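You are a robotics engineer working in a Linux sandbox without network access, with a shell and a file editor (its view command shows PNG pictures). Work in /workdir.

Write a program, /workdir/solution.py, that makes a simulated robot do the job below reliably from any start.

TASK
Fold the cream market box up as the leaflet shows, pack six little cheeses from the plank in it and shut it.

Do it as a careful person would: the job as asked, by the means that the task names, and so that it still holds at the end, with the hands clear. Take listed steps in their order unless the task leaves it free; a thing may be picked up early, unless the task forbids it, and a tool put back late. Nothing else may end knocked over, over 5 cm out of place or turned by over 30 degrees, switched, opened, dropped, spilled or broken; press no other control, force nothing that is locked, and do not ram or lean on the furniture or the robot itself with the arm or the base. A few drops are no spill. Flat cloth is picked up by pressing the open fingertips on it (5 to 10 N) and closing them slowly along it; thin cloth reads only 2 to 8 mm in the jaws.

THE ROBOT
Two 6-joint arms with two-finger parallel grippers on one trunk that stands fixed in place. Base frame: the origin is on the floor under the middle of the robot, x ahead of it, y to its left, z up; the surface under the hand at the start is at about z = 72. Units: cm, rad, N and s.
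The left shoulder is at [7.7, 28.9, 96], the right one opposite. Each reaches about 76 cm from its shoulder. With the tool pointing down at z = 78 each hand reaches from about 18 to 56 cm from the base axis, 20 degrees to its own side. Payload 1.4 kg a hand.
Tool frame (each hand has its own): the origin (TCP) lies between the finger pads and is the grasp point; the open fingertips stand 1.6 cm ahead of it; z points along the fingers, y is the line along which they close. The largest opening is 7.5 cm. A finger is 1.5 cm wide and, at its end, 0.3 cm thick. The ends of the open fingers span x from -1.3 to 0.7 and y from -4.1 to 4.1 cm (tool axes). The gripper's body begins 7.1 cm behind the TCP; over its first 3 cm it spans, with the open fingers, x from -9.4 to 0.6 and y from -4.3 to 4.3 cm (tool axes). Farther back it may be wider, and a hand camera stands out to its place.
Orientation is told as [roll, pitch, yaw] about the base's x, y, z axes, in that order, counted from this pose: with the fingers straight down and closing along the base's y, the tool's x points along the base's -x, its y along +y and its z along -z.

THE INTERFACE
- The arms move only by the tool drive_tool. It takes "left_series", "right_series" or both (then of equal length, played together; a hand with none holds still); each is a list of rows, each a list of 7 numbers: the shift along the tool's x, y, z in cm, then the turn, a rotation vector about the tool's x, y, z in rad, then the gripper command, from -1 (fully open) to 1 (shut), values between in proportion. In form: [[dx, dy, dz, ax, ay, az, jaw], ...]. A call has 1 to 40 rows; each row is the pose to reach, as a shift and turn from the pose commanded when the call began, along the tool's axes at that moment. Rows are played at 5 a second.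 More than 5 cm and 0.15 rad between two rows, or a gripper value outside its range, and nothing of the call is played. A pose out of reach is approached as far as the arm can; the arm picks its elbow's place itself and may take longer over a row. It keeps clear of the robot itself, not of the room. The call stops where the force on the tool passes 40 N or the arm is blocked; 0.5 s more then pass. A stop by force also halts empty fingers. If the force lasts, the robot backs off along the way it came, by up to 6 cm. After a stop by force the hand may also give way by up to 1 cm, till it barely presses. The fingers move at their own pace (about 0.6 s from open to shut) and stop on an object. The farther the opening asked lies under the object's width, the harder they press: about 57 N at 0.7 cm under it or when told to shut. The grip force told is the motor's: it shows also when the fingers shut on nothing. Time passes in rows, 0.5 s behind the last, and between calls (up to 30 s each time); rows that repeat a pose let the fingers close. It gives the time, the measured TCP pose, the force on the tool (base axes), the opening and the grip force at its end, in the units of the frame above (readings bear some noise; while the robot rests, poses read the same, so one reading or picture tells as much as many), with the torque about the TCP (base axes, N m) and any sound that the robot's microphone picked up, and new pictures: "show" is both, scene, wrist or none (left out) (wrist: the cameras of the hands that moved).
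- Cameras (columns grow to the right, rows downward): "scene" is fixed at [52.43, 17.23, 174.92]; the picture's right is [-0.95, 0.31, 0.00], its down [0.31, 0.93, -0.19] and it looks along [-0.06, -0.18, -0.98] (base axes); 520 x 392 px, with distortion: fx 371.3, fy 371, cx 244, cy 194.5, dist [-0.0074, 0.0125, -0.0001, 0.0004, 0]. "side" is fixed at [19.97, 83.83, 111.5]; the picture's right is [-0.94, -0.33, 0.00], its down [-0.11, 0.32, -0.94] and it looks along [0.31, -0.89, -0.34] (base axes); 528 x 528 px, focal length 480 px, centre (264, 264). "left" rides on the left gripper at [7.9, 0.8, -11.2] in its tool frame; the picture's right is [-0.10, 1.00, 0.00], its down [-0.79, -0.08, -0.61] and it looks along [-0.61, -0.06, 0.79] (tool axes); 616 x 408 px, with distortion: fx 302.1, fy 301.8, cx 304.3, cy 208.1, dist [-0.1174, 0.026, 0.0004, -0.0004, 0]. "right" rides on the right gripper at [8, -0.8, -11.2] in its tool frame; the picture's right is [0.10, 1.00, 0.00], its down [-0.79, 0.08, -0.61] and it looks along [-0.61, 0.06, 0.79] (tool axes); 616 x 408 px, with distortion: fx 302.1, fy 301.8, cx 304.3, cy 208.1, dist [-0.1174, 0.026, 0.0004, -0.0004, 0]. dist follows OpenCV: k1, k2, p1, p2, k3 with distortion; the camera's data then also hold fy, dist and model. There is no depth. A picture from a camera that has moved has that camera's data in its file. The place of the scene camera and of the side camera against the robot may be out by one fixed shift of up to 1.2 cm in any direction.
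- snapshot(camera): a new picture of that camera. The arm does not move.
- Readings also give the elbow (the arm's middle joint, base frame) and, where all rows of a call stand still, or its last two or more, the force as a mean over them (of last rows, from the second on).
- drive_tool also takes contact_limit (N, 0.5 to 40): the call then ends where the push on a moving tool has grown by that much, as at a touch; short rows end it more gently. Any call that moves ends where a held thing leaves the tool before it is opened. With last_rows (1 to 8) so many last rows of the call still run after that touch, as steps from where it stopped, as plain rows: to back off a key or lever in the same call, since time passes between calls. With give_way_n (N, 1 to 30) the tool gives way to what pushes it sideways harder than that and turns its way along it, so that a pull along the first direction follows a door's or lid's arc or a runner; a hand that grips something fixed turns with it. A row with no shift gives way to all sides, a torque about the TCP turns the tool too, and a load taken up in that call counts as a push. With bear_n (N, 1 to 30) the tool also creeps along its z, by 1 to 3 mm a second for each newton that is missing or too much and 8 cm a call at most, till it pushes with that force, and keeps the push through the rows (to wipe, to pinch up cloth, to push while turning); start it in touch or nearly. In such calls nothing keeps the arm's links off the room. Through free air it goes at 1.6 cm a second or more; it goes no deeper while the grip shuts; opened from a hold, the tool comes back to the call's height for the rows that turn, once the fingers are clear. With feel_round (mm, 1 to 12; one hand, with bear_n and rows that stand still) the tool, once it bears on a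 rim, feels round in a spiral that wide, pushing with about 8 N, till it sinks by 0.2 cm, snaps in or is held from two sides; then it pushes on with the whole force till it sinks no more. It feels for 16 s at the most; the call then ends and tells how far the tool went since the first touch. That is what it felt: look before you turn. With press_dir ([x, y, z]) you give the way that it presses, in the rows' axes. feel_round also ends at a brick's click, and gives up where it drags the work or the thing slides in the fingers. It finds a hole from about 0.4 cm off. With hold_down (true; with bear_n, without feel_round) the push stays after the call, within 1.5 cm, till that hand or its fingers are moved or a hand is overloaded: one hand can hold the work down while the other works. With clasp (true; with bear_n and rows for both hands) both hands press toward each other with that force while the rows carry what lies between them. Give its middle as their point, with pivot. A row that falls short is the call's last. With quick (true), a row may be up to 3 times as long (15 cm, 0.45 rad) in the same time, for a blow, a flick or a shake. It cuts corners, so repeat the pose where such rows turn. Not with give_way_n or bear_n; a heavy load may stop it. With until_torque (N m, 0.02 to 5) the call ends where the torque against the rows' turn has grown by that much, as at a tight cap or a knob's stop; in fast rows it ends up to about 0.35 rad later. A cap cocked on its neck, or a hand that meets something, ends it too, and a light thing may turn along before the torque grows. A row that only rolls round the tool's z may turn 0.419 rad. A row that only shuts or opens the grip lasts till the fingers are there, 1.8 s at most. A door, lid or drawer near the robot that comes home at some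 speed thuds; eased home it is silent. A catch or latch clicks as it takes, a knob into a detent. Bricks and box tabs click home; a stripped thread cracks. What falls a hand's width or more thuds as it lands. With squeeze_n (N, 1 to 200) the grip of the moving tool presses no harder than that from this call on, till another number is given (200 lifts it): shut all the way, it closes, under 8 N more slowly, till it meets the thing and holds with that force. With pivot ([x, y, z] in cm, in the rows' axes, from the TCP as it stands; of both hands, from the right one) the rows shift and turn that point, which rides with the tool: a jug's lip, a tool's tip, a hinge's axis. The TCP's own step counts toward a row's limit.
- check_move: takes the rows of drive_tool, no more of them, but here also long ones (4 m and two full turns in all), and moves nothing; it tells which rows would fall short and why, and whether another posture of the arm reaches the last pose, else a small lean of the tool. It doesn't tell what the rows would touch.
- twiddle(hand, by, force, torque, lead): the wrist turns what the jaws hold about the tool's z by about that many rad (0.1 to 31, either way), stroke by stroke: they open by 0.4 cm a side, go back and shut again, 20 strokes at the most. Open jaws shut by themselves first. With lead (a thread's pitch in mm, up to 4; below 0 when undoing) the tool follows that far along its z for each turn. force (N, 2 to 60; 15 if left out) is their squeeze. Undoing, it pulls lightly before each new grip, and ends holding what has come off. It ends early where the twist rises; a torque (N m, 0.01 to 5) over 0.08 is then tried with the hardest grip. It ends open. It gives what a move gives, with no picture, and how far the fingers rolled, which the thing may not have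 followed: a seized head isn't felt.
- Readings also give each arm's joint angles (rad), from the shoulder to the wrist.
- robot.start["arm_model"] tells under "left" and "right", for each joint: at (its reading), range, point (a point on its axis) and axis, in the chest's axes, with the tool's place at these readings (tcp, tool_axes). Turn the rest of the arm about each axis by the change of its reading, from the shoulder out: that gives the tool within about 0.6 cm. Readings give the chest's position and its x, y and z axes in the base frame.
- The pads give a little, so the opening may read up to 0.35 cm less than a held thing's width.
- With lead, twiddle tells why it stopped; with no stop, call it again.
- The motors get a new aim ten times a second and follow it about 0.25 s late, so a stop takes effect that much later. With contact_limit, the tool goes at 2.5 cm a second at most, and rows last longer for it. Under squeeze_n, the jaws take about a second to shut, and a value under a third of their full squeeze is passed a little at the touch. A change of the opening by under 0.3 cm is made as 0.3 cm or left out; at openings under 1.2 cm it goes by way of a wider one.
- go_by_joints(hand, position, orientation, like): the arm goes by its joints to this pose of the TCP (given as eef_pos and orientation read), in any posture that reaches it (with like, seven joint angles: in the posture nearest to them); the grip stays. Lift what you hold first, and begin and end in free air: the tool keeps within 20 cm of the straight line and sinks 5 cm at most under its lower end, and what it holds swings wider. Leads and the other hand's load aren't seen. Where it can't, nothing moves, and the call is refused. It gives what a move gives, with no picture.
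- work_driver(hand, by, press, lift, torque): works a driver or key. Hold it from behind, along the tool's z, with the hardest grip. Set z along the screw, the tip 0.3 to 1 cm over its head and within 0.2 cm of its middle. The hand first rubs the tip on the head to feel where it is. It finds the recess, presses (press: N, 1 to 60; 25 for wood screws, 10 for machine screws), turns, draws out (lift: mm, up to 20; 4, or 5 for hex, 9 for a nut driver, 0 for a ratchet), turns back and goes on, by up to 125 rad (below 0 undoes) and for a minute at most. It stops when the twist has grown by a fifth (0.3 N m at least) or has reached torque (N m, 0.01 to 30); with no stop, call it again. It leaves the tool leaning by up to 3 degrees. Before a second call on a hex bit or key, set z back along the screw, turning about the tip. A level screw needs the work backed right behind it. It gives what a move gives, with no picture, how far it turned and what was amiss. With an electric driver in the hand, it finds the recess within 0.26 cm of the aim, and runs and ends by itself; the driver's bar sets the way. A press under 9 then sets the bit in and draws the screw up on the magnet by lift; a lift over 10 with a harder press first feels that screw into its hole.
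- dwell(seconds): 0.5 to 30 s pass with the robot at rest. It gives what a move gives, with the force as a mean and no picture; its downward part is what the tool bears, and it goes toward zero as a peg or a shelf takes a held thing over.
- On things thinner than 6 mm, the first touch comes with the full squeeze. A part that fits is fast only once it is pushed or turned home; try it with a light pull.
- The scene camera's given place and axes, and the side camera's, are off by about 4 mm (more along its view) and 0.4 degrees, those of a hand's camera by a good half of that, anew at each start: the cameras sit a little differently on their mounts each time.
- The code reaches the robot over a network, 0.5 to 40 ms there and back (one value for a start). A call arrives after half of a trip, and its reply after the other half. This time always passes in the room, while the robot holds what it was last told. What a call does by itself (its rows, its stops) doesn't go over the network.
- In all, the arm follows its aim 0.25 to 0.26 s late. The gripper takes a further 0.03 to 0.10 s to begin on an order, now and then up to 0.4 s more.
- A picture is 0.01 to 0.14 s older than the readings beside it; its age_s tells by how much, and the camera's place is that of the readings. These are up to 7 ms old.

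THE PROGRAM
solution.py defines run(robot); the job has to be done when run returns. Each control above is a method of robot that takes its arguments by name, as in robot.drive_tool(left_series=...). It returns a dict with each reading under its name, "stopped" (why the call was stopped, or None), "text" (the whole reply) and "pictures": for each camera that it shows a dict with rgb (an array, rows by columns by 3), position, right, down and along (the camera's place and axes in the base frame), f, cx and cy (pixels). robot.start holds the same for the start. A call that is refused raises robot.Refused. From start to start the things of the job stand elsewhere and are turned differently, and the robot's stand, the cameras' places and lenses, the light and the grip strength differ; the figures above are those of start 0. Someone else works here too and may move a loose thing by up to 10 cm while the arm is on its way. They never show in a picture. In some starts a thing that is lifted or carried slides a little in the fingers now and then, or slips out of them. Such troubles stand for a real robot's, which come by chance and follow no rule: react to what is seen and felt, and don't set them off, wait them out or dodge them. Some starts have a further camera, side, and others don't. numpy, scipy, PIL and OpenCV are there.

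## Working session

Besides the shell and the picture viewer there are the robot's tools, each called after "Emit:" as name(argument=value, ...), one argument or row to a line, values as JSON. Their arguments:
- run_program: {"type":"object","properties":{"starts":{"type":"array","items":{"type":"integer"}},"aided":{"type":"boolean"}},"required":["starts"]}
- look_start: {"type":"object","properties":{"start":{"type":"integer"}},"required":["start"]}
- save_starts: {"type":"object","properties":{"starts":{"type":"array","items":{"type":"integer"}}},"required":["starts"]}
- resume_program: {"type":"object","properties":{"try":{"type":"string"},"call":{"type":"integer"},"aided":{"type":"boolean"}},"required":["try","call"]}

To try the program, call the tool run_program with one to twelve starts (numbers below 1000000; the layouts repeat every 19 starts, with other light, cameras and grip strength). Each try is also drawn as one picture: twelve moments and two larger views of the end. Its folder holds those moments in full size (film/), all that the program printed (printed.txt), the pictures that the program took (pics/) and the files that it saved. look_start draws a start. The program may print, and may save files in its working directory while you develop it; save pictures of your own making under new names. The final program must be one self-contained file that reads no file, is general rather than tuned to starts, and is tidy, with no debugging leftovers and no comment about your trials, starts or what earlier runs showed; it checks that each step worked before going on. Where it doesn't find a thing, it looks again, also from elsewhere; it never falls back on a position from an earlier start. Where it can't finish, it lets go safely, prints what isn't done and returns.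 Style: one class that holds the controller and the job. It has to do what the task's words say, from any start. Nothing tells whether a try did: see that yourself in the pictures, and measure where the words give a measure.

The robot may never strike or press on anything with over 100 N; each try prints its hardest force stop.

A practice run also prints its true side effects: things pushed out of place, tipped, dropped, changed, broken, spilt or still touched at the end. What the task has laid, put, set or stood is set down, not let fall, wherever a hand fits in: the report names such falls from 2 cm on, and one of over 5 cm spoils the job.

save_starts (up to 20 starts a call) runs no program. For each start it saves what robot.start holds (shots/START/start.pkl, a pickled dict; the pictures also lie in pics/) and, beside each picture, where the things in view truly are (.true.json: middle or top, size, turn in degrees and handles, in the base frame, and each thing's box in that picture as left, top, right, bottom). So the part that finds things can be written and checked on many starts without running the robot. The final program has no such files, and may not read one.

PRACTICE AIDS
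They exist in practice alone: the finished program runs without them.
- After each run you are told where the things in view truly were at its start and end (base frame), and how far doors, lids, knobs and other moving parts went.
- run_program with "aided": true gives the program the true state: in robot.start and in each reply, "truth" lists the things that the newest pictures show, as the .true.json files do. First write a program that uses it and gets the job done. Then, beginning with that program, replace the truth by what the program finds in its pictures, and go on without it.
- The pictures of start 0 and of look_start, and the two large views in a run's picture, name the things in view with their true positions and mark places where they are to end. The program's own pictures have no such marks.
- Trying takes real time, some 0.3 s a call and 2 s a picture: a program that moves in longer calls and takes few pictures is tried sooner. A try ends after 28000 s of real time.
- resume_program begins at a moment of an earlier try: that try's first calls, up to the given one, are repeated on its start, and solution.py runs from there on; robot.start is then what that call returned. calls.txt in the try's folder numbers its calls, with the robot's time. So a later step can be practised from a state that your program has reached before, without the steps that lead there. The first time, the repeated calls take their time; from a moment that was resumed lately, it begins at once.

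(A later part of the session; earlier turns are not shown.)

```bash
cd /workdir; cat > solution.py <<'EOF'
import numpy as np, os, pickle
from scipy.spatial.transform import Rotation as Rot
R0=np.diag([-1.,1,-1])
def rpy(r,p,y): return Rot.from_euler('xyz',[r,p,y]).as_matrix()@R0
class C:
    def __init__(s,robot):
        s.r=robot; s.last=robot.start
        s.p={h:np.array(robot.start[h+'_eef_pos']) for h in('left','right')}
        s.R={h:rpy(*robot.start[h+'_orientation']) for h in('left','right')}
        s.j={'left':-1,'right':-1}
    def go(s,h,p,R=None,j=None,step=3,**kw):
        p=np.array(p,float); R=s.R[h] if R is None else R; j=s.j[h] if j is None else j
        d=s.R[h].T@(p-s.p[h]); w=Rot.from_matrix(s.R[h].T@R).as_rotvec()
        n=int(max(1,np.linalg.norm(d)/step,np.linalg.norm(w)/.12))+1
        rows=[[*(d*k/n),*(w*k/n),j] for k in range(1,n+1)]
        s.last=s.r.drive_tool(**{h+'_series':[[float(x) for x in r] for r in rows]},**kw)
        s.p[h],s.R[h],s.j[h]=p,R,j
        print(h,p,s.last[h+'_eef_pos'],s.last[h+'_orientation'],s.last[h+'_force'],s.last['stopped'])
def run(robot):
    print(os.getcwd(), os.listdir('.'))
    c=C(robot)
    c.go('right',[30,-30,100])
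    c.go('left',[40,15,105],rpy(0,-.5,0),show='both')
    print(c.last['text'])
    c.go('left',[55,15,108],rpy(0,-.6,0),show='wrist')
    c.go('left',[62,25,105],rpy(0,-.6,0),show='wrist')
    c.go('left',[62,12,105],rpy(0,-.6,0),show='wrist')
    c.go('left',[62,25,98],rpy(0,-.6,0),show='wrist')
    c.go('left',[62,12,98],rpy(0,-.6,0),show='wrist')
    c.go('left',[50,14,95],rpy(0,0,0),show='wrist')
    c.go('left',[30,40,100],rpy(0,0,0),show='both')
    robot.snapshot(camera='side')
EOF
```

```text
(no output)
```

Emit:
run_program(
  starts=[0],
  aided=true,
)

```text
start 0: the program ran to its end; ended at 15 s after 10 calls; force stops 0; side effects: none; picture: runs/002_start0/film.png
truly, at the start (base frame, cm): cream market box middle [41.6, 13.0, 72.1], turned -88.0 degrees; little cheese middle [45.0, -17.7, 74.2], turned 120.0 degrees; cream market box inside top [41.8, 13.0, 72.3], turned -88.0 degrees; little cheese middle [36.8, -17.7, 74.2], turned -5.0 degrees; little cheese middle [36.8, -9.3, 74.2], turned -59.0 degrees; little cheese middle [53.2, -17.7, 74.2], turned 66.0 degrees; little cheese middle [45.0, -9.3, 74.2], turned -162.0 degrees; little cheese middle [53.2, -9.3, 74.2], turned -56.0 degrees; plank middle [45.0, -13.5, 72.5], turned -90.0 degrees; cream market box front wall middle [32.0, 12.6, 72.1], turned to -0.0 degrees (shut 90.0, open 0.0); cream market box wall top middle [29.2, 12.5, 72.1], turned to 0.0 degrees (shut 90.0, open 0.0); cream market box inner wall middle [26.5, 12.4, 72.1], turned to 0.0 degrees (shut 90.0, open 0.0); cream market box right front ear middle [32.4, 0.5, 72.1], turned to -0.0 degrees (shut 90.0, open 0.0); cream market box right side middle [42.1, 0.9, 72.1], turned to 0.0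 degrees (shut 90.0, open 0.0); cream market box left front ear middle [31.4, 24.7, 72.1], turned to -0.0 degrees (shut 90.0, open 0.0); cream market box left side middle [41.2, 25.1, 72.1], turned to -0.0 degrees (shut 90.0, open 0.0)
truly, at the end (base frame, cm): cream market box middle [41.6, 13.0, 72.1], turned -88.0 degrees; little cheese middle [45.0, -17.7, 74.2], turned 120.0 degrees; cream market box inside top [41.8, 13.0, 72.3], turned -88.0 degrees; little cheese middle [36.8, -17.7, 74.2], turned -5.0 degrees; little cheese middle [36.8, -9.3, 74.2], turned -59.0 degrees; little cheese middle [53.2, -17.7, 74.2], turned 66.0 degrees; little cheese middle [45.0, -9.3, 74.2], turned -162.0 degrees; little cheese middle [53.2, -9.3, 74.2], turned -56.0 degrees; bottled plums jar middle [38.6, -57.0, 100.3], turned 168.0 degrees; plank middle [45.0, -13.5, 72.5], turned -90.0 degrees; cream market box left front ear middle [31.4, 24.7, 72.1], turned to -0.0 degrees (shut 90.0, open 0.0); bottled ratatouille jar middle [2.2, -57.1, 100.3], turned -166.0 degrees; cream market box left side middle [41.2, 25.1, 72.1], turned to -0.0 degrees (shut 90.0, open 0.0); cream market box right front ear middle [32.4, 0.5, 72.1], turned to -0.0 degrees (shut 90.0, open 0.0); bottled pears jar middle [26.4, -57.5, 68.3], turned 162.0 degrees; bottled pears jar middle [38.1, -57.6, 68.3], turned -160.0 degrees
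truly, parts that move: cream market box front wall turns from 90 (shut) to 0 (open) degrees: -0 at the start, -0 to -0 on the way, -0 at the end; cream market box wall top turns from 90 (shut) to 0 (open) degrees: 0 at the start, 0 to 0 on the way, 0 at the end; cream market box inner wall turns from 90 (shut) to 0 (open) degrees: 0 at the start, 0 to 0 on the way, 0 at the end; cream market box right front ear turns from 90 (shut) to 0 (open) degrees: -0 at the start, -0 to -0 on the way, -0 at the end; cream market box right side turns from 90 (shut) to 0 (open) degrees: 0 at the start, 0 to 0 on the way, 0 at the end; cream market box left front ear turns from 90 (shut) to 0 (open) degrees: -0 at the start, -0 to -0 on the way, -0 at the end; cream market box left side turns from 90 (shut) to 0 (open) degrees: -0 at the start, -0 to -0 on the way, -0 at the end; cream market box back wall turns from 90 (shut) to 0 (open) degrees: -0 at the start, -0 to -0 on the way, -0 at the end
/workdir/runs/002_start0 ['.link', 'solution.py', 'printed.txt', 'pics']
right [ 30. -30. 100.] [30.13, -30.1, 99.93] [-0.012, -0.018, 0.0] [2.2, 0.1, 0.5] None
left [ 40.  15. 105.] [39.92, 14.76, 105.01] [-0.005, -0.494, 0.002] [0.5, -1.2, 1.8] None
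time_s: 3.3
left_eef_pos: [39.92, 14.76, 105.01]
left_orientation: [-0.005, -0.494, 0.002]
left_force: [0.5, -1.2, 1.8]
left_wrist_torque: [0.0, 0.03, 0.02]
left_grip_width: 7.49
left_finger_force: 0.1
left_joint angles: [0.469, 0.148, 0.0, 1.412, 1.133, 1.784, 0.421]
left_elbow: [11.3, 27.32, 122.09]
right_eef_pos: [30.13, -30.09, 99.92]
right_orientation: [-0.012, -0.016, 0.0]
right_force: [0.5, -0.5, 0.4]
right_wrist_torque: [-0.01, 0.01, -0.02]
right_grip_width: 7.49
right_finger_force: 0.0
right_joint angles: [0.003, 0.037, 0.0, 1.71, 1.379, 1.583, 0.005]
right_elbow: [8.99, -29.99, 122.4]
left joints allow a turn about the tool's z of: [2.618, -1.571]
chest position: [0.0, 0.0, 96.0]
chest axes: [[1.0, 0.0, 0.0], [0.0, 1.0, 0.0], [0.0, 0.0, 1.0]]
left [ 55.  15. 108.] [53.54, 14.92, 108.12] [-0.007, -0.604, 0.012] [-0.9, 0.9, -0.6] None
left [ 62.  25. 105.] [56.15, 18.87, 106.32] [0.002, -0.593, 0.002] [-1.4, 0.4, -1.1] None
left [ 62.  12. 105.] [56.28, 18.26, 106.35] [-0.005, -0.6, 0.003] [1.0, -0.1, 0.1] None
left [62. 25. 98.] [55.85, 31.31, 98.78] [0.0, -0.581, 0.005] [3.4, 0.6, 1.7] None
left [62. 12. 98.] [55.96, 18.26, 99.36] [-0.007, -0.594, -0.002] [-2.4, 0.7, -1.3] None
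left [50. 14. 95.] [44.17, 20.09, 96.34] [0.0, -0.004, -0.002] [3.7, -0.9, 0.4] None
left [ 30.  40. 100.] [24.11, 46.24, 101.08] [0.002, 0.019, 0.004] [0.7, 0.0, -0.2] None
```

```bash
cd /workdir; ls runs/002_start0 runs/002_start0/pics runs/002_start0/film; cat runs/002_start0/calls.txt | cut -c1-200; cat > tile.py <<'EOF'
import sys
from PIL import Image, ImageDraw
# tile.py out cols scale rot files...
out,cols,sc,rot=sys.argv[1],int(sys.argv[2]),float(sys.argv[3]),int(sys.argv[4])
fs=sys.argv[5:]
ims=[Image.open(f).convert('RGB') for f in fs]
ims=[i.rotate(rot,expand=True).resize((int(i.width*sc),int(i.height*sc)),Image.LANCZOS) for i in ims]
w=max(i.width for i in ims);h=max(i.height for i in ims)
W=Image.new('RGB',(w*cols,h*((len(ims)+cols-1)//cols)))
for k,i in enumerate(ims):
    ImageDraw.Draw(i).text((3,3),fs[k].split('/')[-1],fill=(0,255,0))
    W.paste(i,((k%cols)*w,(k//cols)*h))
W.save(out)
EOF
python3 tile.py tmp/t.png 3 1 180 $(ls runs/002_start0/pics/*left.png | head -8 | tail -6)
```

```text
runs/002_start0:
calls.txt
film
film.png
pics
printed.txt
solution.py

runs/002_start0/film:
00_0s.png
01_0s.png
02_3s.png
03_3s.png
04_3s.png
05_8s.png
06_8s.png
07_15s.png
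08_15s.png
09_15s.png
10_15s.png
11_15s.png

runs/002_start0/pics:
000_left.json
000_left.png
000_right.json
000_right.png
000_scene.json
000_scene.png
000_side.json
000_side.png
002_left.json
002_left.png
002_scene.json
002_scene.png
003_left.json
003_left.png
004_left.json
004_left.png
005_left.json
005_left.png
006_left.json
006_left.png
008_left.json
008_left.png
009_left.json
009_left.png
010_left.json
010_left.png
010_scene.json
010_scene.png
011_side.json
011_side.png
1 1.8 s drive_tool
2 3.3 s drive_tool
3 5.0 s drive_tool
4 6.2 s drive_tool
5 7.0 s drive_tool
6 8.5 s drive_tool
7 10.0 s drive_tool
8 11.7 s drive_tool
9 14.7 s drive_tool
10 14.7 s snapshot
```

View /workdir/tmp/t.png

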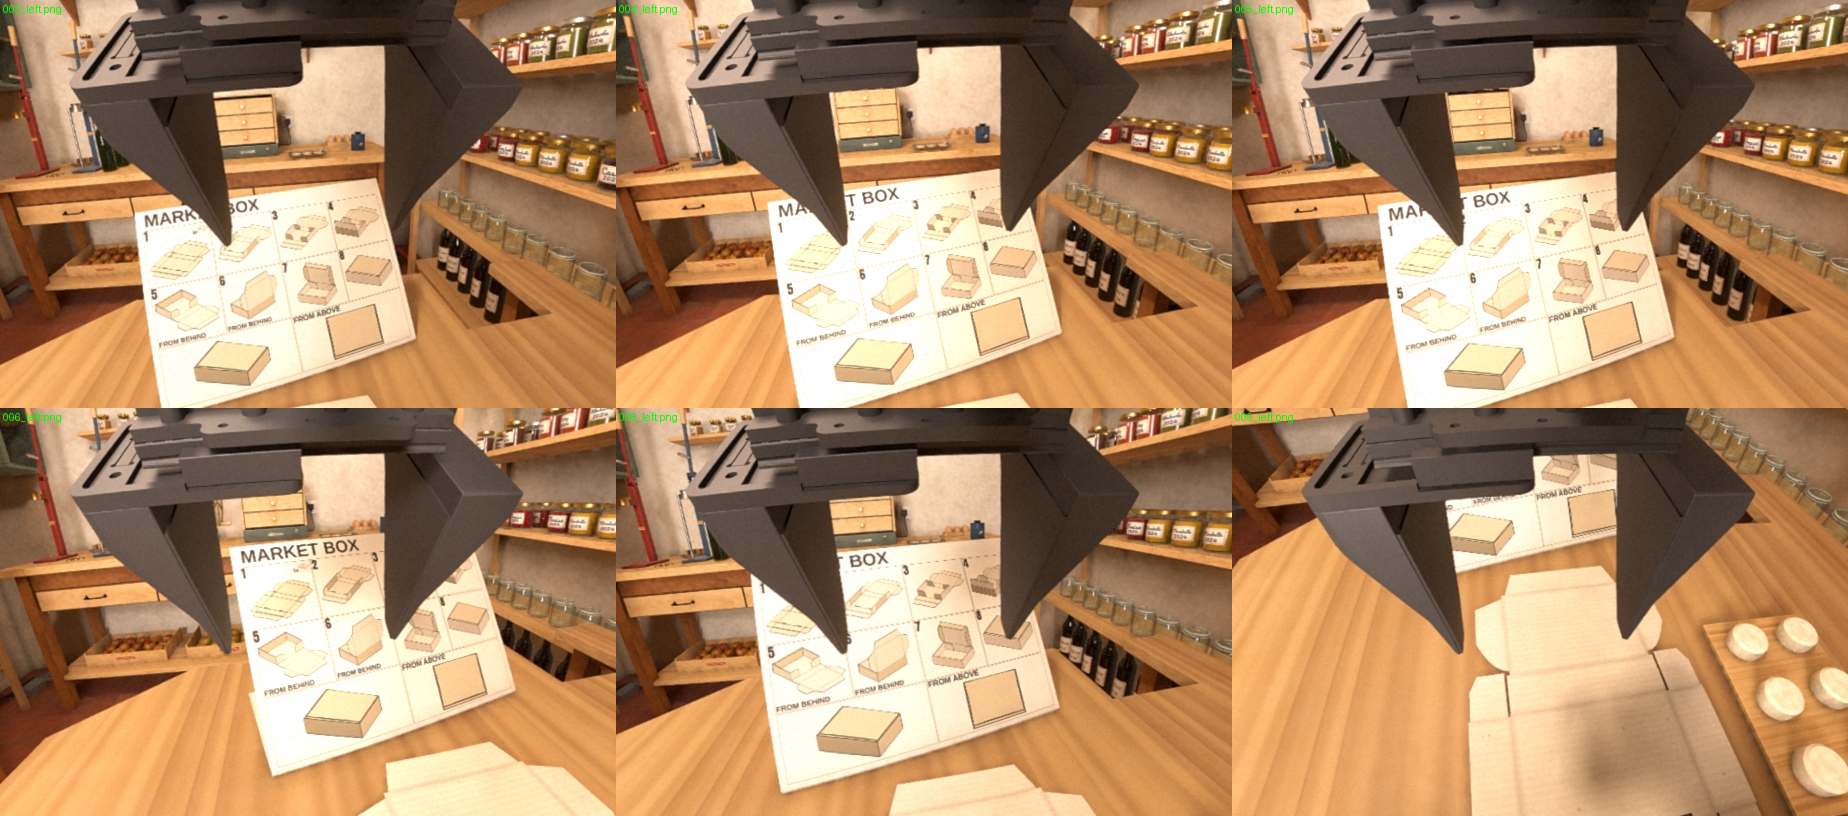

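```bash
cd /workdir; cat > kin.py <<'EOF'
import numpy as np, pickle
from scipy.spatial.transform import Rotation as Rot
R0=np.diag([-1.,1,-1])
def rpy(r,p,y): return Rot.from_euler('xyz',[r,p,y]).as_matrix()@R0
def rv(a,t):
    a=np.asarray(a,float); K=np.array([[0,-a[2],a[1]],[a[2],0,-a[0]],[-a[1],a[0],0]])
    return np.eye(3)+np.sin(t)*K+(1-np.cos(t))*K@K
class Arm:
    def __init__(s,m,chest=(0,0,96.)):
        k=[0,1,3,4,5,6]
        s.at=np.array(m['at'])[k]; s.rng=np.array(m['range'])[k]
        s.pt=np.array(m['point'])[k]+chest; ax=np.array(m['axis'])[k]; s.ax=ax/np.linalg.norm(ax,axis=1)[:,None]
        s.tcp=np.array(m['tcp'])+chest
        U,_,V=np.linalg.svd(np.array(m['tool_axes']).T); s.R=U@V
    def fk(s,q,full=False):
        R=np.eye(3);t=np.zeros(3);P=[];A=[]
        for i in range(6):
            P.append(R@s.pt[i]+t);A.append(R@s.ax[i])
            Q=rv(s.ax[i],q[i]-s.at[i]); t=t+R@(s.pt[i]-Q@s.pt[i]); R=R@Q
        p=R@s.tcp+t
        return (p,R@s.R,np.array(P),np.array(A)) if full else (p,R@s.R)
    def ik(s,p,R,q=None,it=60):
        q=s.at.copy() if q is None else np.array(q,float)
        for _ in range(it):
            pp,RR,P,A=s.fk(q,True)
            e=np.r_[p-pp,20*Rot.from_matrix(R@RR.T).as_rotvec()]
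            if np.linalg.norm(e)<.01:break
            J=np.vstack([np.cross(A,pp-P).T,20*A.T])
            d=np.linalg.solve(J.T@J+1.0*np.eye(6),J.T@e)
            d*=min(1,.4/np.abs(d).max())
            q=np.clip(q+d,s.rng[:,0],s.rng[:,1])
        return q,np.linalg.norm(e)
d=pickle.load(open('/workdir/shots/0/start.pkl','rb'))
ARM={h:Arm(d['arm_model'][h]) for h in('left','right')}
if __name__=='__main__':
    a=ARM['left']
    print(a.fk(np.array([0.469, 0.148, 1.412, 1.133, 1.784, 0.421])))
    p,R,P,A=a.fk(np.array([0,0,np.pi/2,np.pi/2,np.pi/2,0]),True); print(p,R.round(2),P.round(1),A.round(2),sep='\n')
    for pitch in (0,-.3,-.6,-.9,-1.2,-1.5):
      for z in (74,85,95,105):
        xs=[x for x in range(10,95) if a.ik(np.array([x,20,z]),rpy(0,pitch,0))[1]<.1]
        print(pitch,z,xs[:1],xs[-1:])
EOF
python3 kin.py
```

```text
(array([ 39.91990061,  14.78843158, 104.97327654]), array([[-8.80691752e-01, -9.64276267e-05,  4.73689802e-01],
       [-1.65793470e-03,  9.99994482e-01, -2.87889313e-03],
       [-4.73686911e-01, -3.32076419e-03, -8.80687052e-01]]))
[ 28.09854272  29.99944988 104.36638341]
[[-1. -0. -0.]
 [-0.  1. -0.]
 [ 0. -0. -1.]]
[[  6.   30.   91.9]
 [  8.   30.   96. ]
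 [  8.   30.  122.4]
 [ 32.5  30.  128.4]
 [ 36.5  30.  121. ]
 [ 32.5  30.  117.5]]
[[ 0.  0. -1.]
 [-0.  1.  0.]
 [-0.  1. -0.]
 [-0.  1. -0.]
 [ 1.  0. -0.]
 [ 0.  0.  1.]]
0 74 [10] [54]
0 85 [10] [52]
0 95 [10] [46]
0 105 [] []
-0.3 74 [12] [61]
-0.3 85 [10] [59]
-0.3 95 [10] [56]
-0.3 105 [17] [47]
-0.6 74 [10] [68]
-0.6 85 [10] [67]
-0.6 95 [10] [64]
-0.6 105 [16] [57]
-0.9 74 [13] [74]
-0.9 85 [13] [74]
-0.9 95 [14] [71]
-0.9 105 [18] [66]
-1.2 74 [18] [78]
-1.2 85 [18] [79]
-1.2 95 [18] [78]
-1.2 105 [21] [74]
-1.5 74 [22] [80]
-1.5 85 [22] [82]
-1.5 95 [22] [82]
-1.5 105 [23] [80]
```

```bash
cd /workdir; cat > cam.py <<'EOF'
import numpy as np, cv2, json
from PIL import Image
def load(f):
    c=json.load(open(f[:-4]+'.json')); c['rgb']=np.array(Image.open(f).convert('RGB')); return c
def KD(c): return np.array([[c['f'],0,c['cx']],[0,c.get('fy',c['f']),c['cy']],[0,0,1.]]),np.array(c.get('dist',[0]*5),float)
def ray(c,uv):
    K,D=KD(c); n=cv2.undistortPoints(np.array(uv,float).reshape(-1,1,2),K,D).reshape(-1,2)
    return np.c_[n,np.ones(len(n))]@np.array([c['right'],c['down'],c['along']])
def hit(c,uv,z):
    r=ray(c,uv);p=np.array(c['position']); return p+r*((z-p[2])/r[:,2])[:,None]
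def proj(c,P):
    P=np.asarray(P,float); K,D=KD(c); q=(P.reshape(-1,3)-c['position'])@np.array([c['right'],c['down'],c['along']]).T
    x=q[:,0]/q[:,2];y=q[:,1]/q[:,2];r=x*x+y*y;k=1+D[0]*r+D[1]*r*r
    u=x*k+2*D[2]*x*y+D[3]*(r+2*x*x);v=y*k+D[2]*(r+2*y*y)+2*D[3]*x*y
    return np.c_[u*K[0,0]+K[0,2],v*K[1,1]+K[1,2]].reshape(P.shape[:-1]+(2,))
def ortho(c,o,ex,ey,w,h,s):
    g=np.stack(np.meshgrid(np.arange(int(w*s))/s,np.arange(int(h*s))/s),-1)
    P=np.array(o)+g[...,:1]*np.array(ex)+g[...,1:]*np.array(ey)
    m=proj(c,P).astype(np.float32); return cv2.remap(c['rgb'],m[...,0],m[...,1],cv2.INTER_CUBIC)
EOF
python3 -c "
from cam import *
c=load('shots/0/pics/000_scene.png'); print(hit(c,[[127.5,224],[205,360]],72))
s=load('shots/0/pics/000_side.png')
for z in (90,95,100): print(hit(c,[[22,247]],z), proj(s,hit(c,[[22,247]],z)))
"
```

```text
[[79.70321157 -3.6701008  72.        ]
 [69.58228255 37.02053537 72.        ]]
[[99.06111415 -2.38008783 90.        ]] [[ 59.91516582 189.46400084]]
[[96.31552335 -1.22546655 95.        ]] [[ 63.02592385 168.54274376]]
[[ 9.35699325e+01 -7.08452652e-02  1.00000000e+02]] [[ 66.35791684 146.1335814 ]]
```

```bash
cd /workdir; python3 - <<'EOF'
from kin import *
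a=ARM['left']
for y in (0,8,16,24,32):
  for roll in (-1.5,1.5):
    R=rpy(0,-1.3,0)@rv([0,0,1],roll)
    print(y,roll,[ (x,round(a.ik(np.array([x,y,93]),R)[1],2)) for x in (70,73,76)])
EOF
python3 - <<'EOF'
s=open('/workdir/solution.py').read()
s=s[:s.index('def run')]+'''def run(robot):
    c=C(robot)
    c.go('right',[30,-30,100])
    c.go('left',[60,15,100],rpy(0,-1.2,0))
    Z=lambda t:Rot.from_rotvec([0,0,t]).as_matrix()
    R=rpy(0,-1.2,0)@Z(1.5)
    c.go('left',[70,16,96],R,j=1)
    for y in (8,16,24,32):
        c.go('left',[74,y,95],R,show='wrist')
    R=rpy(0,-1.2,0)@Z(-1.5)
    c.go('left',[66,32,96],rpy(0,-1.2,0))
    c.go('left',[66,32,96],R)
    for y in (32,24,16,8):
        c.go('left',[74,y,95],R,show='wrist')
    c.go('left',[55,14,85],rpy(0,-1.2,0),show='both')
    robot.snapshot(camera='side')
'''
open('/workdir/solution.py','w').write(s)
EOF
```

```text
0 -1.5 [(70, np.float64(0.0)), (73, np.float64(0.01)), (76, np.float64(0.01))]
0 1.5 [(70, np.float64(0.01)), (73, np.float64(1.21)), (76, np.float64(3.43))]
8 -1.5 [(70, np.float64(0.0)), (73, np.float64(0.0)), (76, np.float64(0.01))]
8 1.5 [(70, np.float64(0.0)), (73, np.float64(0.0)), (76, np.float64(0.01))]
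16 -1.5 [(70, np.float64(0.0)), (73, np.float64(0.0)), (76, np.float64(0.0))]
16 1.5 [(70, np.float64(0.0)), (73, np.float64(0.0)), (76, np.float64(0.0))]
24 -1.5 [(70, np.float64(0.0)), (73, np.float64(0.0)), (76, np.float64(0.0))]
24 1.5 [(70, np.float64(0.0)), (73, np.float64(0.0)), (76, np.float64(0.0))]
32 -1.5 [(70, np.float64(0.0)), (73, np.float64(0.0)), (76, np.float64(0.0))]
32 1.5 [(70, np.float64(0.0)), (73, np.float64(0.0)), (76, np.float64(0.0))]
```

Emit:
run_program(
  starts=[4],
)

```text
start 4: the program ran to its end; ended at 27 s after 15 calls; force stops 0; side effects: none; picture: runs/003_start4/film.png
truly, at the start (base frame, cm): cream market box middle [44.7, 12.8, 72.1], turned -66.0 degrees; little cheese middle [51.9, -18.3, 74.2], turned 62.0 degrees; cream market box inside top [44.8, 12.9, 72.3], turned -66.0 degrees; little cheese middle [43.7, -17.7, 74.2], turned 115.0 degrees; little cheese middle [35.5, -17.1, 74.2], turned -9.0 degrees; little cheese middle [52.5, -9.9, 74.2], turned -60.0 degrees; little cheese middle [36.1, -8.7, 74.2], turned -63.0 degrees; little cheese middle [44.3, -9.3, 74.2], turned -166.0 degrees; cream market box inner wall middle [30.8, 6.7, 72.1], turned to 0.0 degrees (shut 90.0, open 0.0); cream market box wall top middle [33.3, 7.8, 72.1], turned to 0.0 degrees (shut 90.0, open 0.0); cream market box front wall middle [35.8, 8.9, 72.1], turned to -0.0 degrees (shut 90.0, open 0.0); plank middle [44.0, -13.5, 72.5], turned -94.0 degrees; cream market box left front ear middle [30.9, 20.0, 72.1], turned to -0.0 degrees (shut 90.0, open 0.0); cream market box right front ear middle [40.6, -2.2, 72.1], turned to -0.0 degrees (shut 90.0, open 0.0); cream market box left side middle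 [39.8, 23.9, 72.1], turned to -0.0 degrees (shut 90.0, open 0.0); cream market box right side middle [49.5, 1.7, 72.1], turned to 0.0 degrees (shut 90.0, open 0.0)
truly, at the end (base frame, cm): cream market box middle [44.7, 12.8, 72.1], turned -66.0 degrees; little cheese middle [51.9, -18.3, 74.2], turned 62.0 degrees; cream market box inside top [44.8, 12.9, 72.3], turned -66.0 degrees; little cheese middle [43.7, -17.7, 74.2], turned 115.0 degrees; little cheese middle [35.5, -17.1, 74.2], turned -9.0 degrees; little cheese middle [52.5, -9.9, 74.2], turned -60.0 degrees; little cheese middle [36.1, -8.7, 74.2], turned -63.0 degrees; little cheese middle [44.3, -9.3, 74.2], turned -166.0 degrees; cream market box back wall middle [53.5, 16.7, 72.1], turned to -0.0 degrees (shut 90.0, open 0.0); cream market box lid middle [61.8, 20.4, 72.1], turned to 0.0 degrees (shut 90.0, open 0.0); cream market box right back ear middle [58.3, 5.6, 72.1], turned to 0.0 degrees (shut 90.0, open 0.0); cream market box right lid wing middle [66.5, 10.4, 72.1], turned to 0.0 degrees (shut 90.0, open 0.0); cream market box right side middle [49.5, 1.7, 72.1], turned to 0.0 degrees (shut 90.0, open 0.0); cream market box left back ear middle [48.6, 27.7, 72.1], turned to 0.0 degrees (shut 90.0, open 0.0); cream market box left lid wing middle [57.6, 30.6, 72.1], turned to 0.0 degrees (shut 90.0, open 0.0); cream market box lid flap middle [69.7, 23.8, 72.1], turned to 0.0 degrees (shut 90.0, open 0.0)
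truly, parts that move: cream market box inner wall turns from 90 (shut) to 0 (open) degrees: 0 at the start, 0 to 0 on the way, 0 at the end; cream market box wall top turns from 90 (shut) to 0 (open) degrees: 0 at the start, 0 to 0 on the way, 0 at the end; cream market box front wall turns from 90 (shut) to 0 (open) degrees: -0 at the start, -0 to -0 on the way, -0 at the end; cream market box left front ear turns from 90 (shut) to 0 (open) degrees: -0 at the start, -0 to -0 on the way, -0 at the end; cream market box right front ear turns from 90 (shut) to 0 (open) degrees: -0 at the start, -0 to -0 on the way, -0 at the end; cream market box left side turns from 90 (shut) to 0 (open) degrees: -0 at the start, -0 to -0 on the way, -0 at the end; cream market box right side turns from 90 (shut) to 0 (open) degrees: 0 at the start, 0 to 0 on the way, 0 at the end; cream market box lid turns from 90 (shut) to 0 (open) degrees: 0 at the start, 0 to 0 on the way, 0 at the end
right [ 30. -30. 100.] [29.99, -30.02, 99.84] [-0.01, 0.002, -0.002] [0.1, 0.7, -1.5] None
left [ 60.  15. 100.] [59.76, 15.0, 100.32] [-0.009, -1.206, 0.009] [-3.4, 1.0, 0.2] None
left [70. 16. 96.] [69.86, 15.88, 96.15] [1.199, -0.068, -1.545] [-1.5, 0.9, 0.5] None
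left [74.  8. 95.] [74.16, 8.12, 95.29] [1.204, -0.068, -1.548] [-4.5, 2.7, -0.9] None
left [74. 16. 95.] [74.14, 16.1, 94.53] [1.19, -0.063, -1.536] [4.8, -2.4, -0.5] None
left [74. 24. 95.] [73.94, 23.88, 94.36] [1.187, -0.063, -1.538] [2.8, -0.7, -0.1] None
left [74. 32. 95.] [74.08, 31.94, 94.19] [1.184, -0.064, -1.538] [1.5, -0.7, -0.1] None
left [66. 32. 96.] [66.05, 32.02, 95.62] [0.026, -1.192, -0.025] [1.5, 0.1, 1.0] None
left [66. 32. 96.] [66.04, 31.75, 96.36] [-1.203, -0.072, 1.545] [-0.9, 0.1, 0.7] None
left [74. 32. 95.] [73.75, 32.21, 95.35] [-1.206, -0.072, 1.543] [-3.2, -1.2, 1.1] None
left [74. 24. 95.] [73.81, 23.82, 94.72] [-1.196, -0.07, 1.537] [-2.0, 0.3, 0.1] None
left [74. 16. 95.] [73.85, 15.96, 95.21] [-1.204, -0.068, 1.539] [-4.1, 0.5, 0.0] None
left [74.  8. 95.] [73.97, 7.95, 95.32] [-1.204, -0.068, 1.539] [-4.3, 2.6, -0.5] None
left [55. 14. 85.] [55.01, 14.13, 84.63] [-0.005, -1.189, 0.007] [1.2, 0.2, 0.4] None
```

```bash
cd /workdir; ls runs/003_start4/pics | grep png | tr '\n' ' '; python3 - <<'EOF'
from cam import *
import glob
fs=sorted(glob.glob('runs/003_start4/pics/*left.png'))[1:9]
o=np.array([83.5,41,100.]); ex=np.array([10.1,-40.7,0]);ex/=np.linalg.norm(ex); ey=np.array([-13.9,-3.6,-28]);ey/=np.linalg.norm(ey)
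ims=[]
for f in fs:
    c=load(f); im=ortho(c,o-2*ex-2*ey,ex,ey,46,26,22); Image.fromarray(im).save('tmp/L_'+f.split('/')[-1]); ims.append(im)
EOF
python3 tile.py tmp/t.png 2 1 0 tmp/L_*
```

```text
000_left.png 000_right.png 000_scene.png 000_side.png 005_left.png 006_left.png 007_left.png 008_left.png 012_left.png 013_left.png 015_left.png 016_left.png 017_left.png 017_scene.png 018_side.png 
```

View /workdir/tmp/t.png

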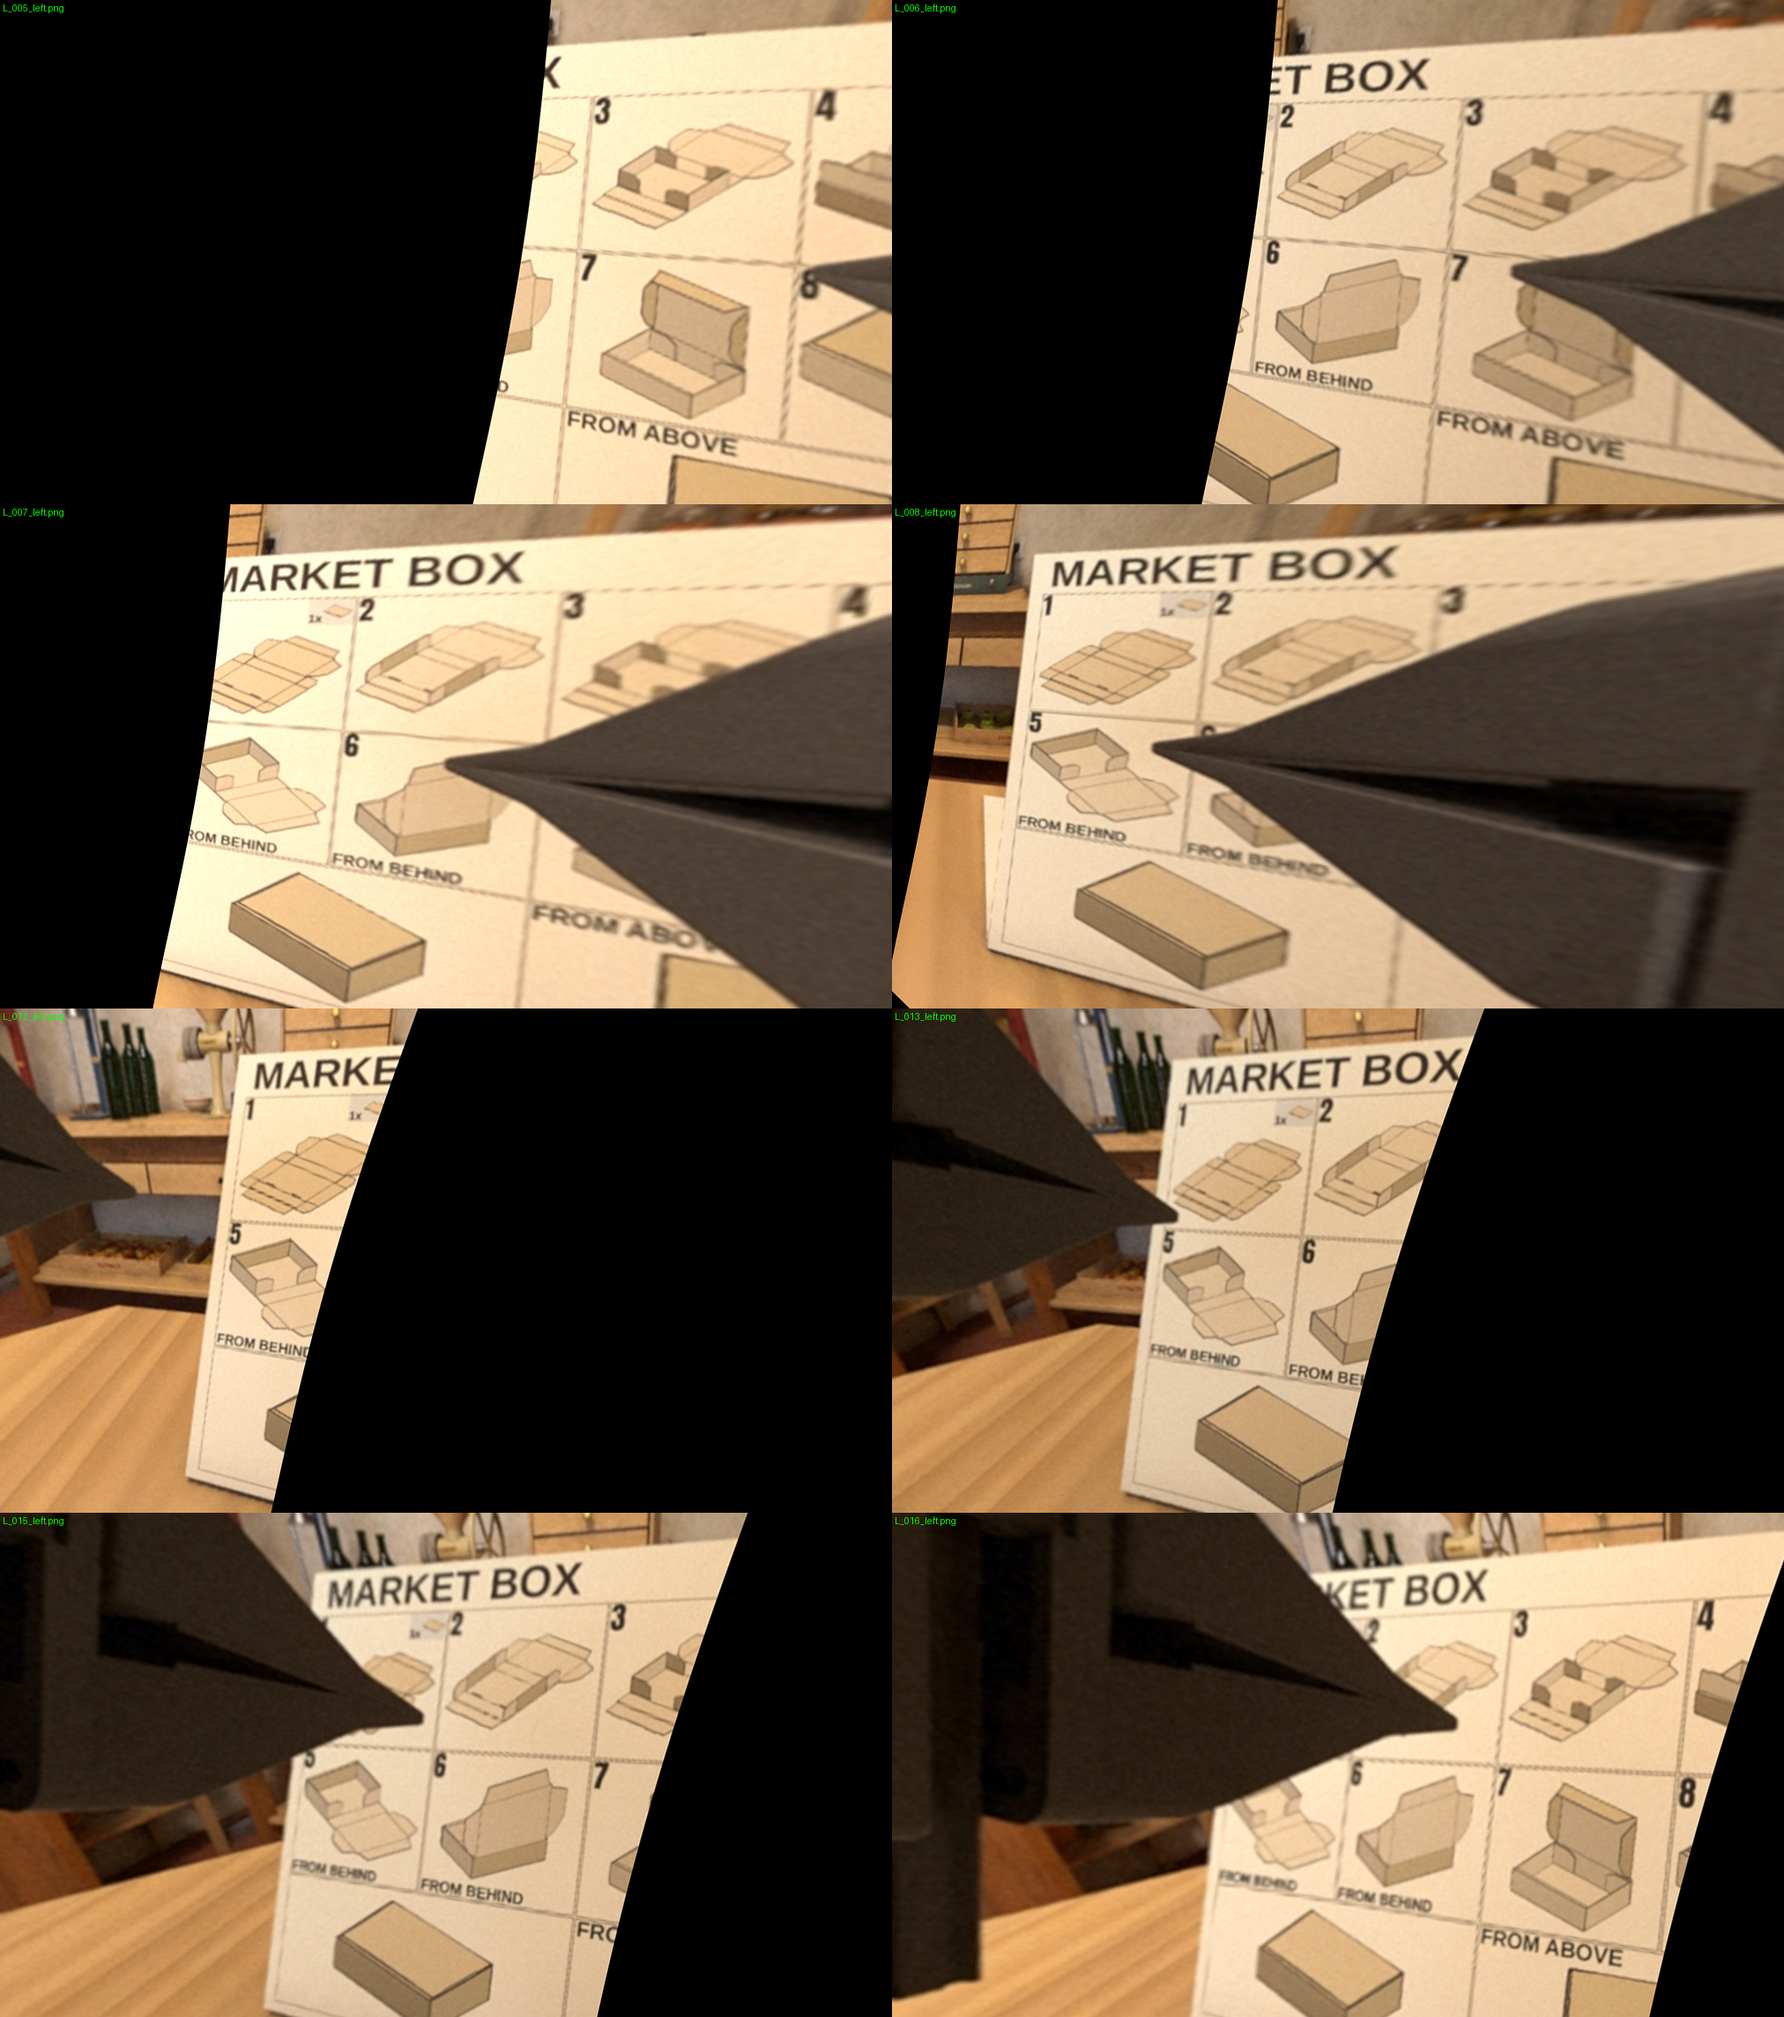

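```bash
cd /workdir; python3 - <<'EOF'
s=open('/workdir/solution.py').read()
s=s[:s.index('def run')]+'''def run(robot):
    c=C(robot)
    T=[]
    c.go('right',[30,-30,100])
    for p,pt in (([35,14,92],.5),([45,14,92],.3),([52,14,88],0),([60,14,88],-.2),([45,14,85],0),([38,14,82],0),([32,14,82],0.2),([45,24,82],0),([45,4,82],0),([57,24,82],-.2),([57,4,82],-.2)):
        c.go('left',p,rpy(0,pt,0),j=1,show='both'); T.append(c.last['truth'])
    c.go('left',[25,45,95],rpy(0,0,0),j=-1,show='both'); T.append(c.last['truth'])
    c.go('right',[35,8,85],rpy(0,0,0),j=-1,show='both')
    robot.snapshot(camera='side')
    c.go('left',[35,30,90],rpy(-1.2,0,0)@Rot.from_rotvec([0,0,0]).as_matrix(),j=-1,show='both')
    pickle.dump(T,open('T.pkl','wb'))
'''
open('/workdir/solution.py','w').write(s)
EOF
```

```text
(no output)
```

Emit:
run_program(
  starts=[8],
  aided=true,
)

```text
start 8: the program ran to its end; ended at 29 s after 16 calls; force stops 0; side effects: none; picture: runs/004_start8/film.png
truly, at the start (base frame, cm): cream market box middle [43.4, 14.0, 72.1], turned -87.0 degrees; little cheese middle [45.0, -17.7, 74.2], turned 120.0 degrees; cream market box inside top [43.6, 14.0, 72.3], turned -87.0 degrees; little cheese middle [45.0, -9.3, 74.2], turned -162.0 degrees; little cheese middle [36.8, -9.3, 74.2], turned -59.0 degrees; little cheese middle [36.8, -17.7, 74.2], turned -5.0 degrees; little cheese middle [53.2, -17.7, 74.2], turned 66.0 degrees; little cheese middle [53.2, -9.3, 74.2], turned -56.0 degrees; cream market box front wall middle [33.8, 13.5, 72.1], turned to -0.0 degrees (shut 90.0, open 0.0); cream market box wall top middle [31.0, 13.3, 72.1], turned to 0.0 degrees (shut 90.0, open 0.0); cream market box inner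 wall middle [28.3, 13.2, 72.1], turned to 0.0 degrees (shut 90.0, open 0.0); cream market box left front ear middle [33.0, 25.5, 72.1], turned to -0.0 degrees (shut 90.0, open 0.0); cream market box right front ear middle [34.4, 1.4, 72.1], turned to -0.0 degrees (shut 90.0, open 0.0); cream market box left side middle [42.7, 26.1, 72.1], turned to -0.0 degrees (shut 90.0, open 0.0); cream market box right side middle [44.1, 1.9, 72.1], turned to 0.0 degrees (shut 90.0, open 0.0); cream market box back wall middle [53.0, 14.6, 72.1], turned to -0.0 degrees (shut 90.0, open 0.0)
truly, at the end (base frame, cm): cream market box middle [43.4, 14.0, 72.1], turned -87.0 degrees; little cheese middle [45.0, -17.7, 74.2], turned 120.0 degrees; cream market box inside top [43.6, 14.0, 72.3], turned -87.0 degrees; little cheese middle [45.0, -9.3, 74.2], turned -162.0 degrees; little cheese middle [36.8, -9.3, 74.2], turned -59.0 degrees; little cheese middle [36.8, -17.7, 74.2], turned -5.0 degrees; little cheese middle [53.2, -17.7, 74.2], turned 66.0 degrees; little cheese middle [53.2, -9.3, 74.2], turned -56.0 degrees; cream market box front wall middle [33.8, 13.5, 72.1], turned to -0.0 degrees (shut 90.0, open 0.0); cream market box wall top middle [31.0, 13.3, 72.1], turned to 0.0 degrees (shut 90.0, open 0.0); cream market box right front ear middle [34.4, 1.4, 72.1], turned to -0.0 degrees (shut 90.0, open 0.0); cream market box inner wall middle [28.3, 13.2, 72.1], turned to 0.0 degrees (shut 90.0, open 0.0); cream market box right side middle [44.1, 1.9, 72.1], turned to 0.0 degrees (shut 90.0, open 0.0); cream market box left front ear middle [33.0, 25.5, 72.1], turned to -0.0 degrees (shut 90.0, open 0.0); cream market box back wall middle [53.0, 14.6, 72.1], turned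 to -0.0 degrees (shut 90.0, open 0.0); cream market box left side middle [42.7, 26.1, 72.1], turned to -0.0 degrees (shut 90.0, open 0.0)
truly, parts that move: cream market box front wall turns from 90 (shut) to 0 (open) degrees: -0 at the start, -0 to -0 on the way, -0 at the end; cream market box wall top turns from 90 (shut) to 0 (open) degrees: 0 at the start, 0 to 0 on the way, 0 at the end; cream market box inner wall turns from 90 (shut) to 0 (open) degrees: 0 at the start, 0 to 0 on the way, 0 at the end; cream market box left front ear turns from 90 (shut) to 0 (open) degrees: -0 at the start, -0 to -0 on the way, -0 at the end; cream market box right front ear turns from 90 (shut) to 0 (open) degrees: -0 at the start, -0 to -0 on the way, -0 at the end; cream market box left side turns from 90 (shut) to 0 (open) degrees: -0 at the start, -0 to -0 on the way, -0 at the end; cream market box right side turns from 90 (shut) to 0 (open) degrees: 0 at the start, 0 to 0 on the way, 0 at the end; cream market box back wall turns from 90 (shut) to 0 (open) degrees: -0 at the start, -0 to -0 on the way, -0 at the end
right [ 30. -30. 100.] [30.25, -30.1, 99.84] [-0.011, -0.007, -0.001] [-0.1, 0.4, -0.4] None
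left [35. 14. 92.] [35.73, 13.73, 92.45] [0.0, 0.3, -0.005] [-3.6, 1.9, -0.5] None
left [45. 14. 92.] [36.78, 13.68, 92.6] [-0.007, 0.27, -0.005] [-3.4, 1.6, -1.1] None
left [52. 14. 88.] [43.88, 13.49, 88.77] [-0.009, -0.028, 0.0] [0.8, -1.3, 0.5] None
left [60. 14. 88.] [51.74, 13.59, 88.7] [-0.011, -0.229, 0.003] [4.9, -0.9, -0.8] None
left [45. 14. 85.] [36.85, 14.19, 85.01] [0.003, -0.021, 0.005] [-1.9, 0.2, 0.2] None
left [38. 14. 82.] [30.13, 14.04, 82.01] [0.0, -0.024, 0.0] [2.0, -0.1, -1.4] None
left [32. 14. 82.] [24.24, 13.96, 81.95] [-0.002, 0.166, 0.002] [0.8, -0.6, 0.0] None
left [45. 24. 82.] [36.87, 23.54, 82.3] [-0.007, -0.024, 0.002] [-2.5, 0.4, 0.1] None
left [45.  4. 82.] [37.09, 3.74, 82.53] [-0.012, -0.028, 0.0] [-0.8, 1.8, 0.4] None
left [57. 24. 82.] [49.04, 23.73, 82.79] [0.002, -0.229, 0.002] [1.8, 0.1, 0.4] None
left [57.  4. 82.] [49.15, 3.94, 82.56] [-0.01, -0.229, 0.0] [-4.5, 2.6, 0.2] None
left [25. 45. 95.] [16.63, 44.88, 94.42] [0.002, -0.028, 0.003] [0.5, 0.3, 0.4] None
right [35.  8. 85.] [35.34, 8.23, 85.69] [0.009, -0.005, 0.0] [2.0, 2.3, -0.1] None
left [35. 30. 90.] [26.83, 29.88, 89.91] [-1.194, -0.026, 0.003] [-0.3, -1.2, 0.5] None
```

```bash
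cd /workdir; ls runs/004_start8/pics | grep png | tr '\n' ' '; python3 - <<'EOF'
from cam import *
import pickle,glob
T=pickle.load(open('runs/004_start8/T.pkl','rb'))
D={}
for t in T:
    for x in (t['things'] if isinstance(t,dict) else t): D[x['name']]=x
o=np.array([43.4,14.0,72.1]); a=np.radians(3.2); u=np.array([np.cos(a),np.sin(a),0]); v=np.array([-np.sin(a),np.cos(a),0])
for k,x in D.items():
    if 'pivot' in x:
        f=lambda p:(round((np.array(p)-o)@u,2),round((np.array(p)-o)@v,2))
        print(k[17:],'c',*f(x['centre']),'piv',*f(x['pivot']),x['axis'],[tuple(map(float,f(h))) for h in x.get('handles',[])],x['shut_open'])
print([k for k in D if 'box' not in k])
c=load(sorted(glob.glob('runs/004_start8/pics/*scene.png'))[-3])
im=ortho(c,[95,50,72.2],[0,-1,0],[-1,0,0],90,85,11); Image.fromarray(im).save('tmp/o.png')
EOF
python3 tile.py tmp/t.png 3 1 180 $(ls runs/004_start8/pics/*left.png | tail -n +2| head -9)
```

```text
000_left.png 000_right.png 000_scene.png 000_side.png 002_left.png 002_scene.png 003_left.png 003_scene.png 004_left.png 004_scene.png 005_left.png 005_scene.png 006_left.png 006_scene.png 007_left.png 007_scene.png 008_left.png 008_scene.png 009_left.png 009_scene.png 010_left.png 010_scene.png 011_left.png 011_scene.png 012_left.png 012_scene.png 013_left.png 013_scene.png 014_right.png 014_scene.png 015_side.png 016_left.png 016_scene.png front wall c -9.61 0.04 piv -7.11 -0.0 [-0.06, 1.0, 0.0] [] [90.0, 0.0]
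wall top c -12.42 -0.01 piv -12.02 -0.03 [-0.06, 1.0, 0.0] [] [90.0, 0.0]
inner wall c -15.12 0.04 piv -12.72 0.01 [-0.06, 1.0, 0.0] [(-16.72, 0.03)] [90.0, 0.0]
left front ear c -9.74 12.06 piv -6.83 12.2 [-0.06, 1.0, 0.0] [(-12.0, 11.09)] [90.0, 0.0]
right front ear c -9.69 -12.08 piv -6.79 -12.14 [-0.06, 1.0, 0.0] [(-11.97, -11.65)] [90.0, 0.0]
left side c -0.02 12.12 piv 0.04 9.71 [1.0, 0.06, 0.0] [] [90.0, 0.0]
right side c 0.02 -12.12 piv 0.06 -9.62 [-1.0, -0.06, 0.0] [] [90.0, 0.0]
back wall c 9.62 0.06 piv 7.21 -0.0 [0.06, -1.0, 0.0] [] [90.0, 0.0]
right back ear c 9.64 -12.06 piv 6.84 -12.1 [0.06, -1.0, 0.0] [(11.67, -11.67)] [90.0, 0.0]
left back ear c 9.6 12.18 piv 6.79 12.24 [0.06, -1.0, 0.0] [(11.64, 11.17)] [90.0, 0.0]
lid c 18.73 0.05 piv 12.12 0.02 [0.06, -1.0, 0.0] [] [90.0, 0.0]
right lid wing c 19.12 -10.98 piv 18.82 -9.16 [-1.0, -0.06, 0.0] [(20.24, -12.45)] [90.0, 0.0]
left lid wing c 19.05 11.05 piv 18.75 9.27 [1.0, 0.06, 0.0] [(20.13, 12.6)] [90.0, 0.0]
['little cheese', 'bottled plums jar', 'plank', 'bottled pears jar']
```

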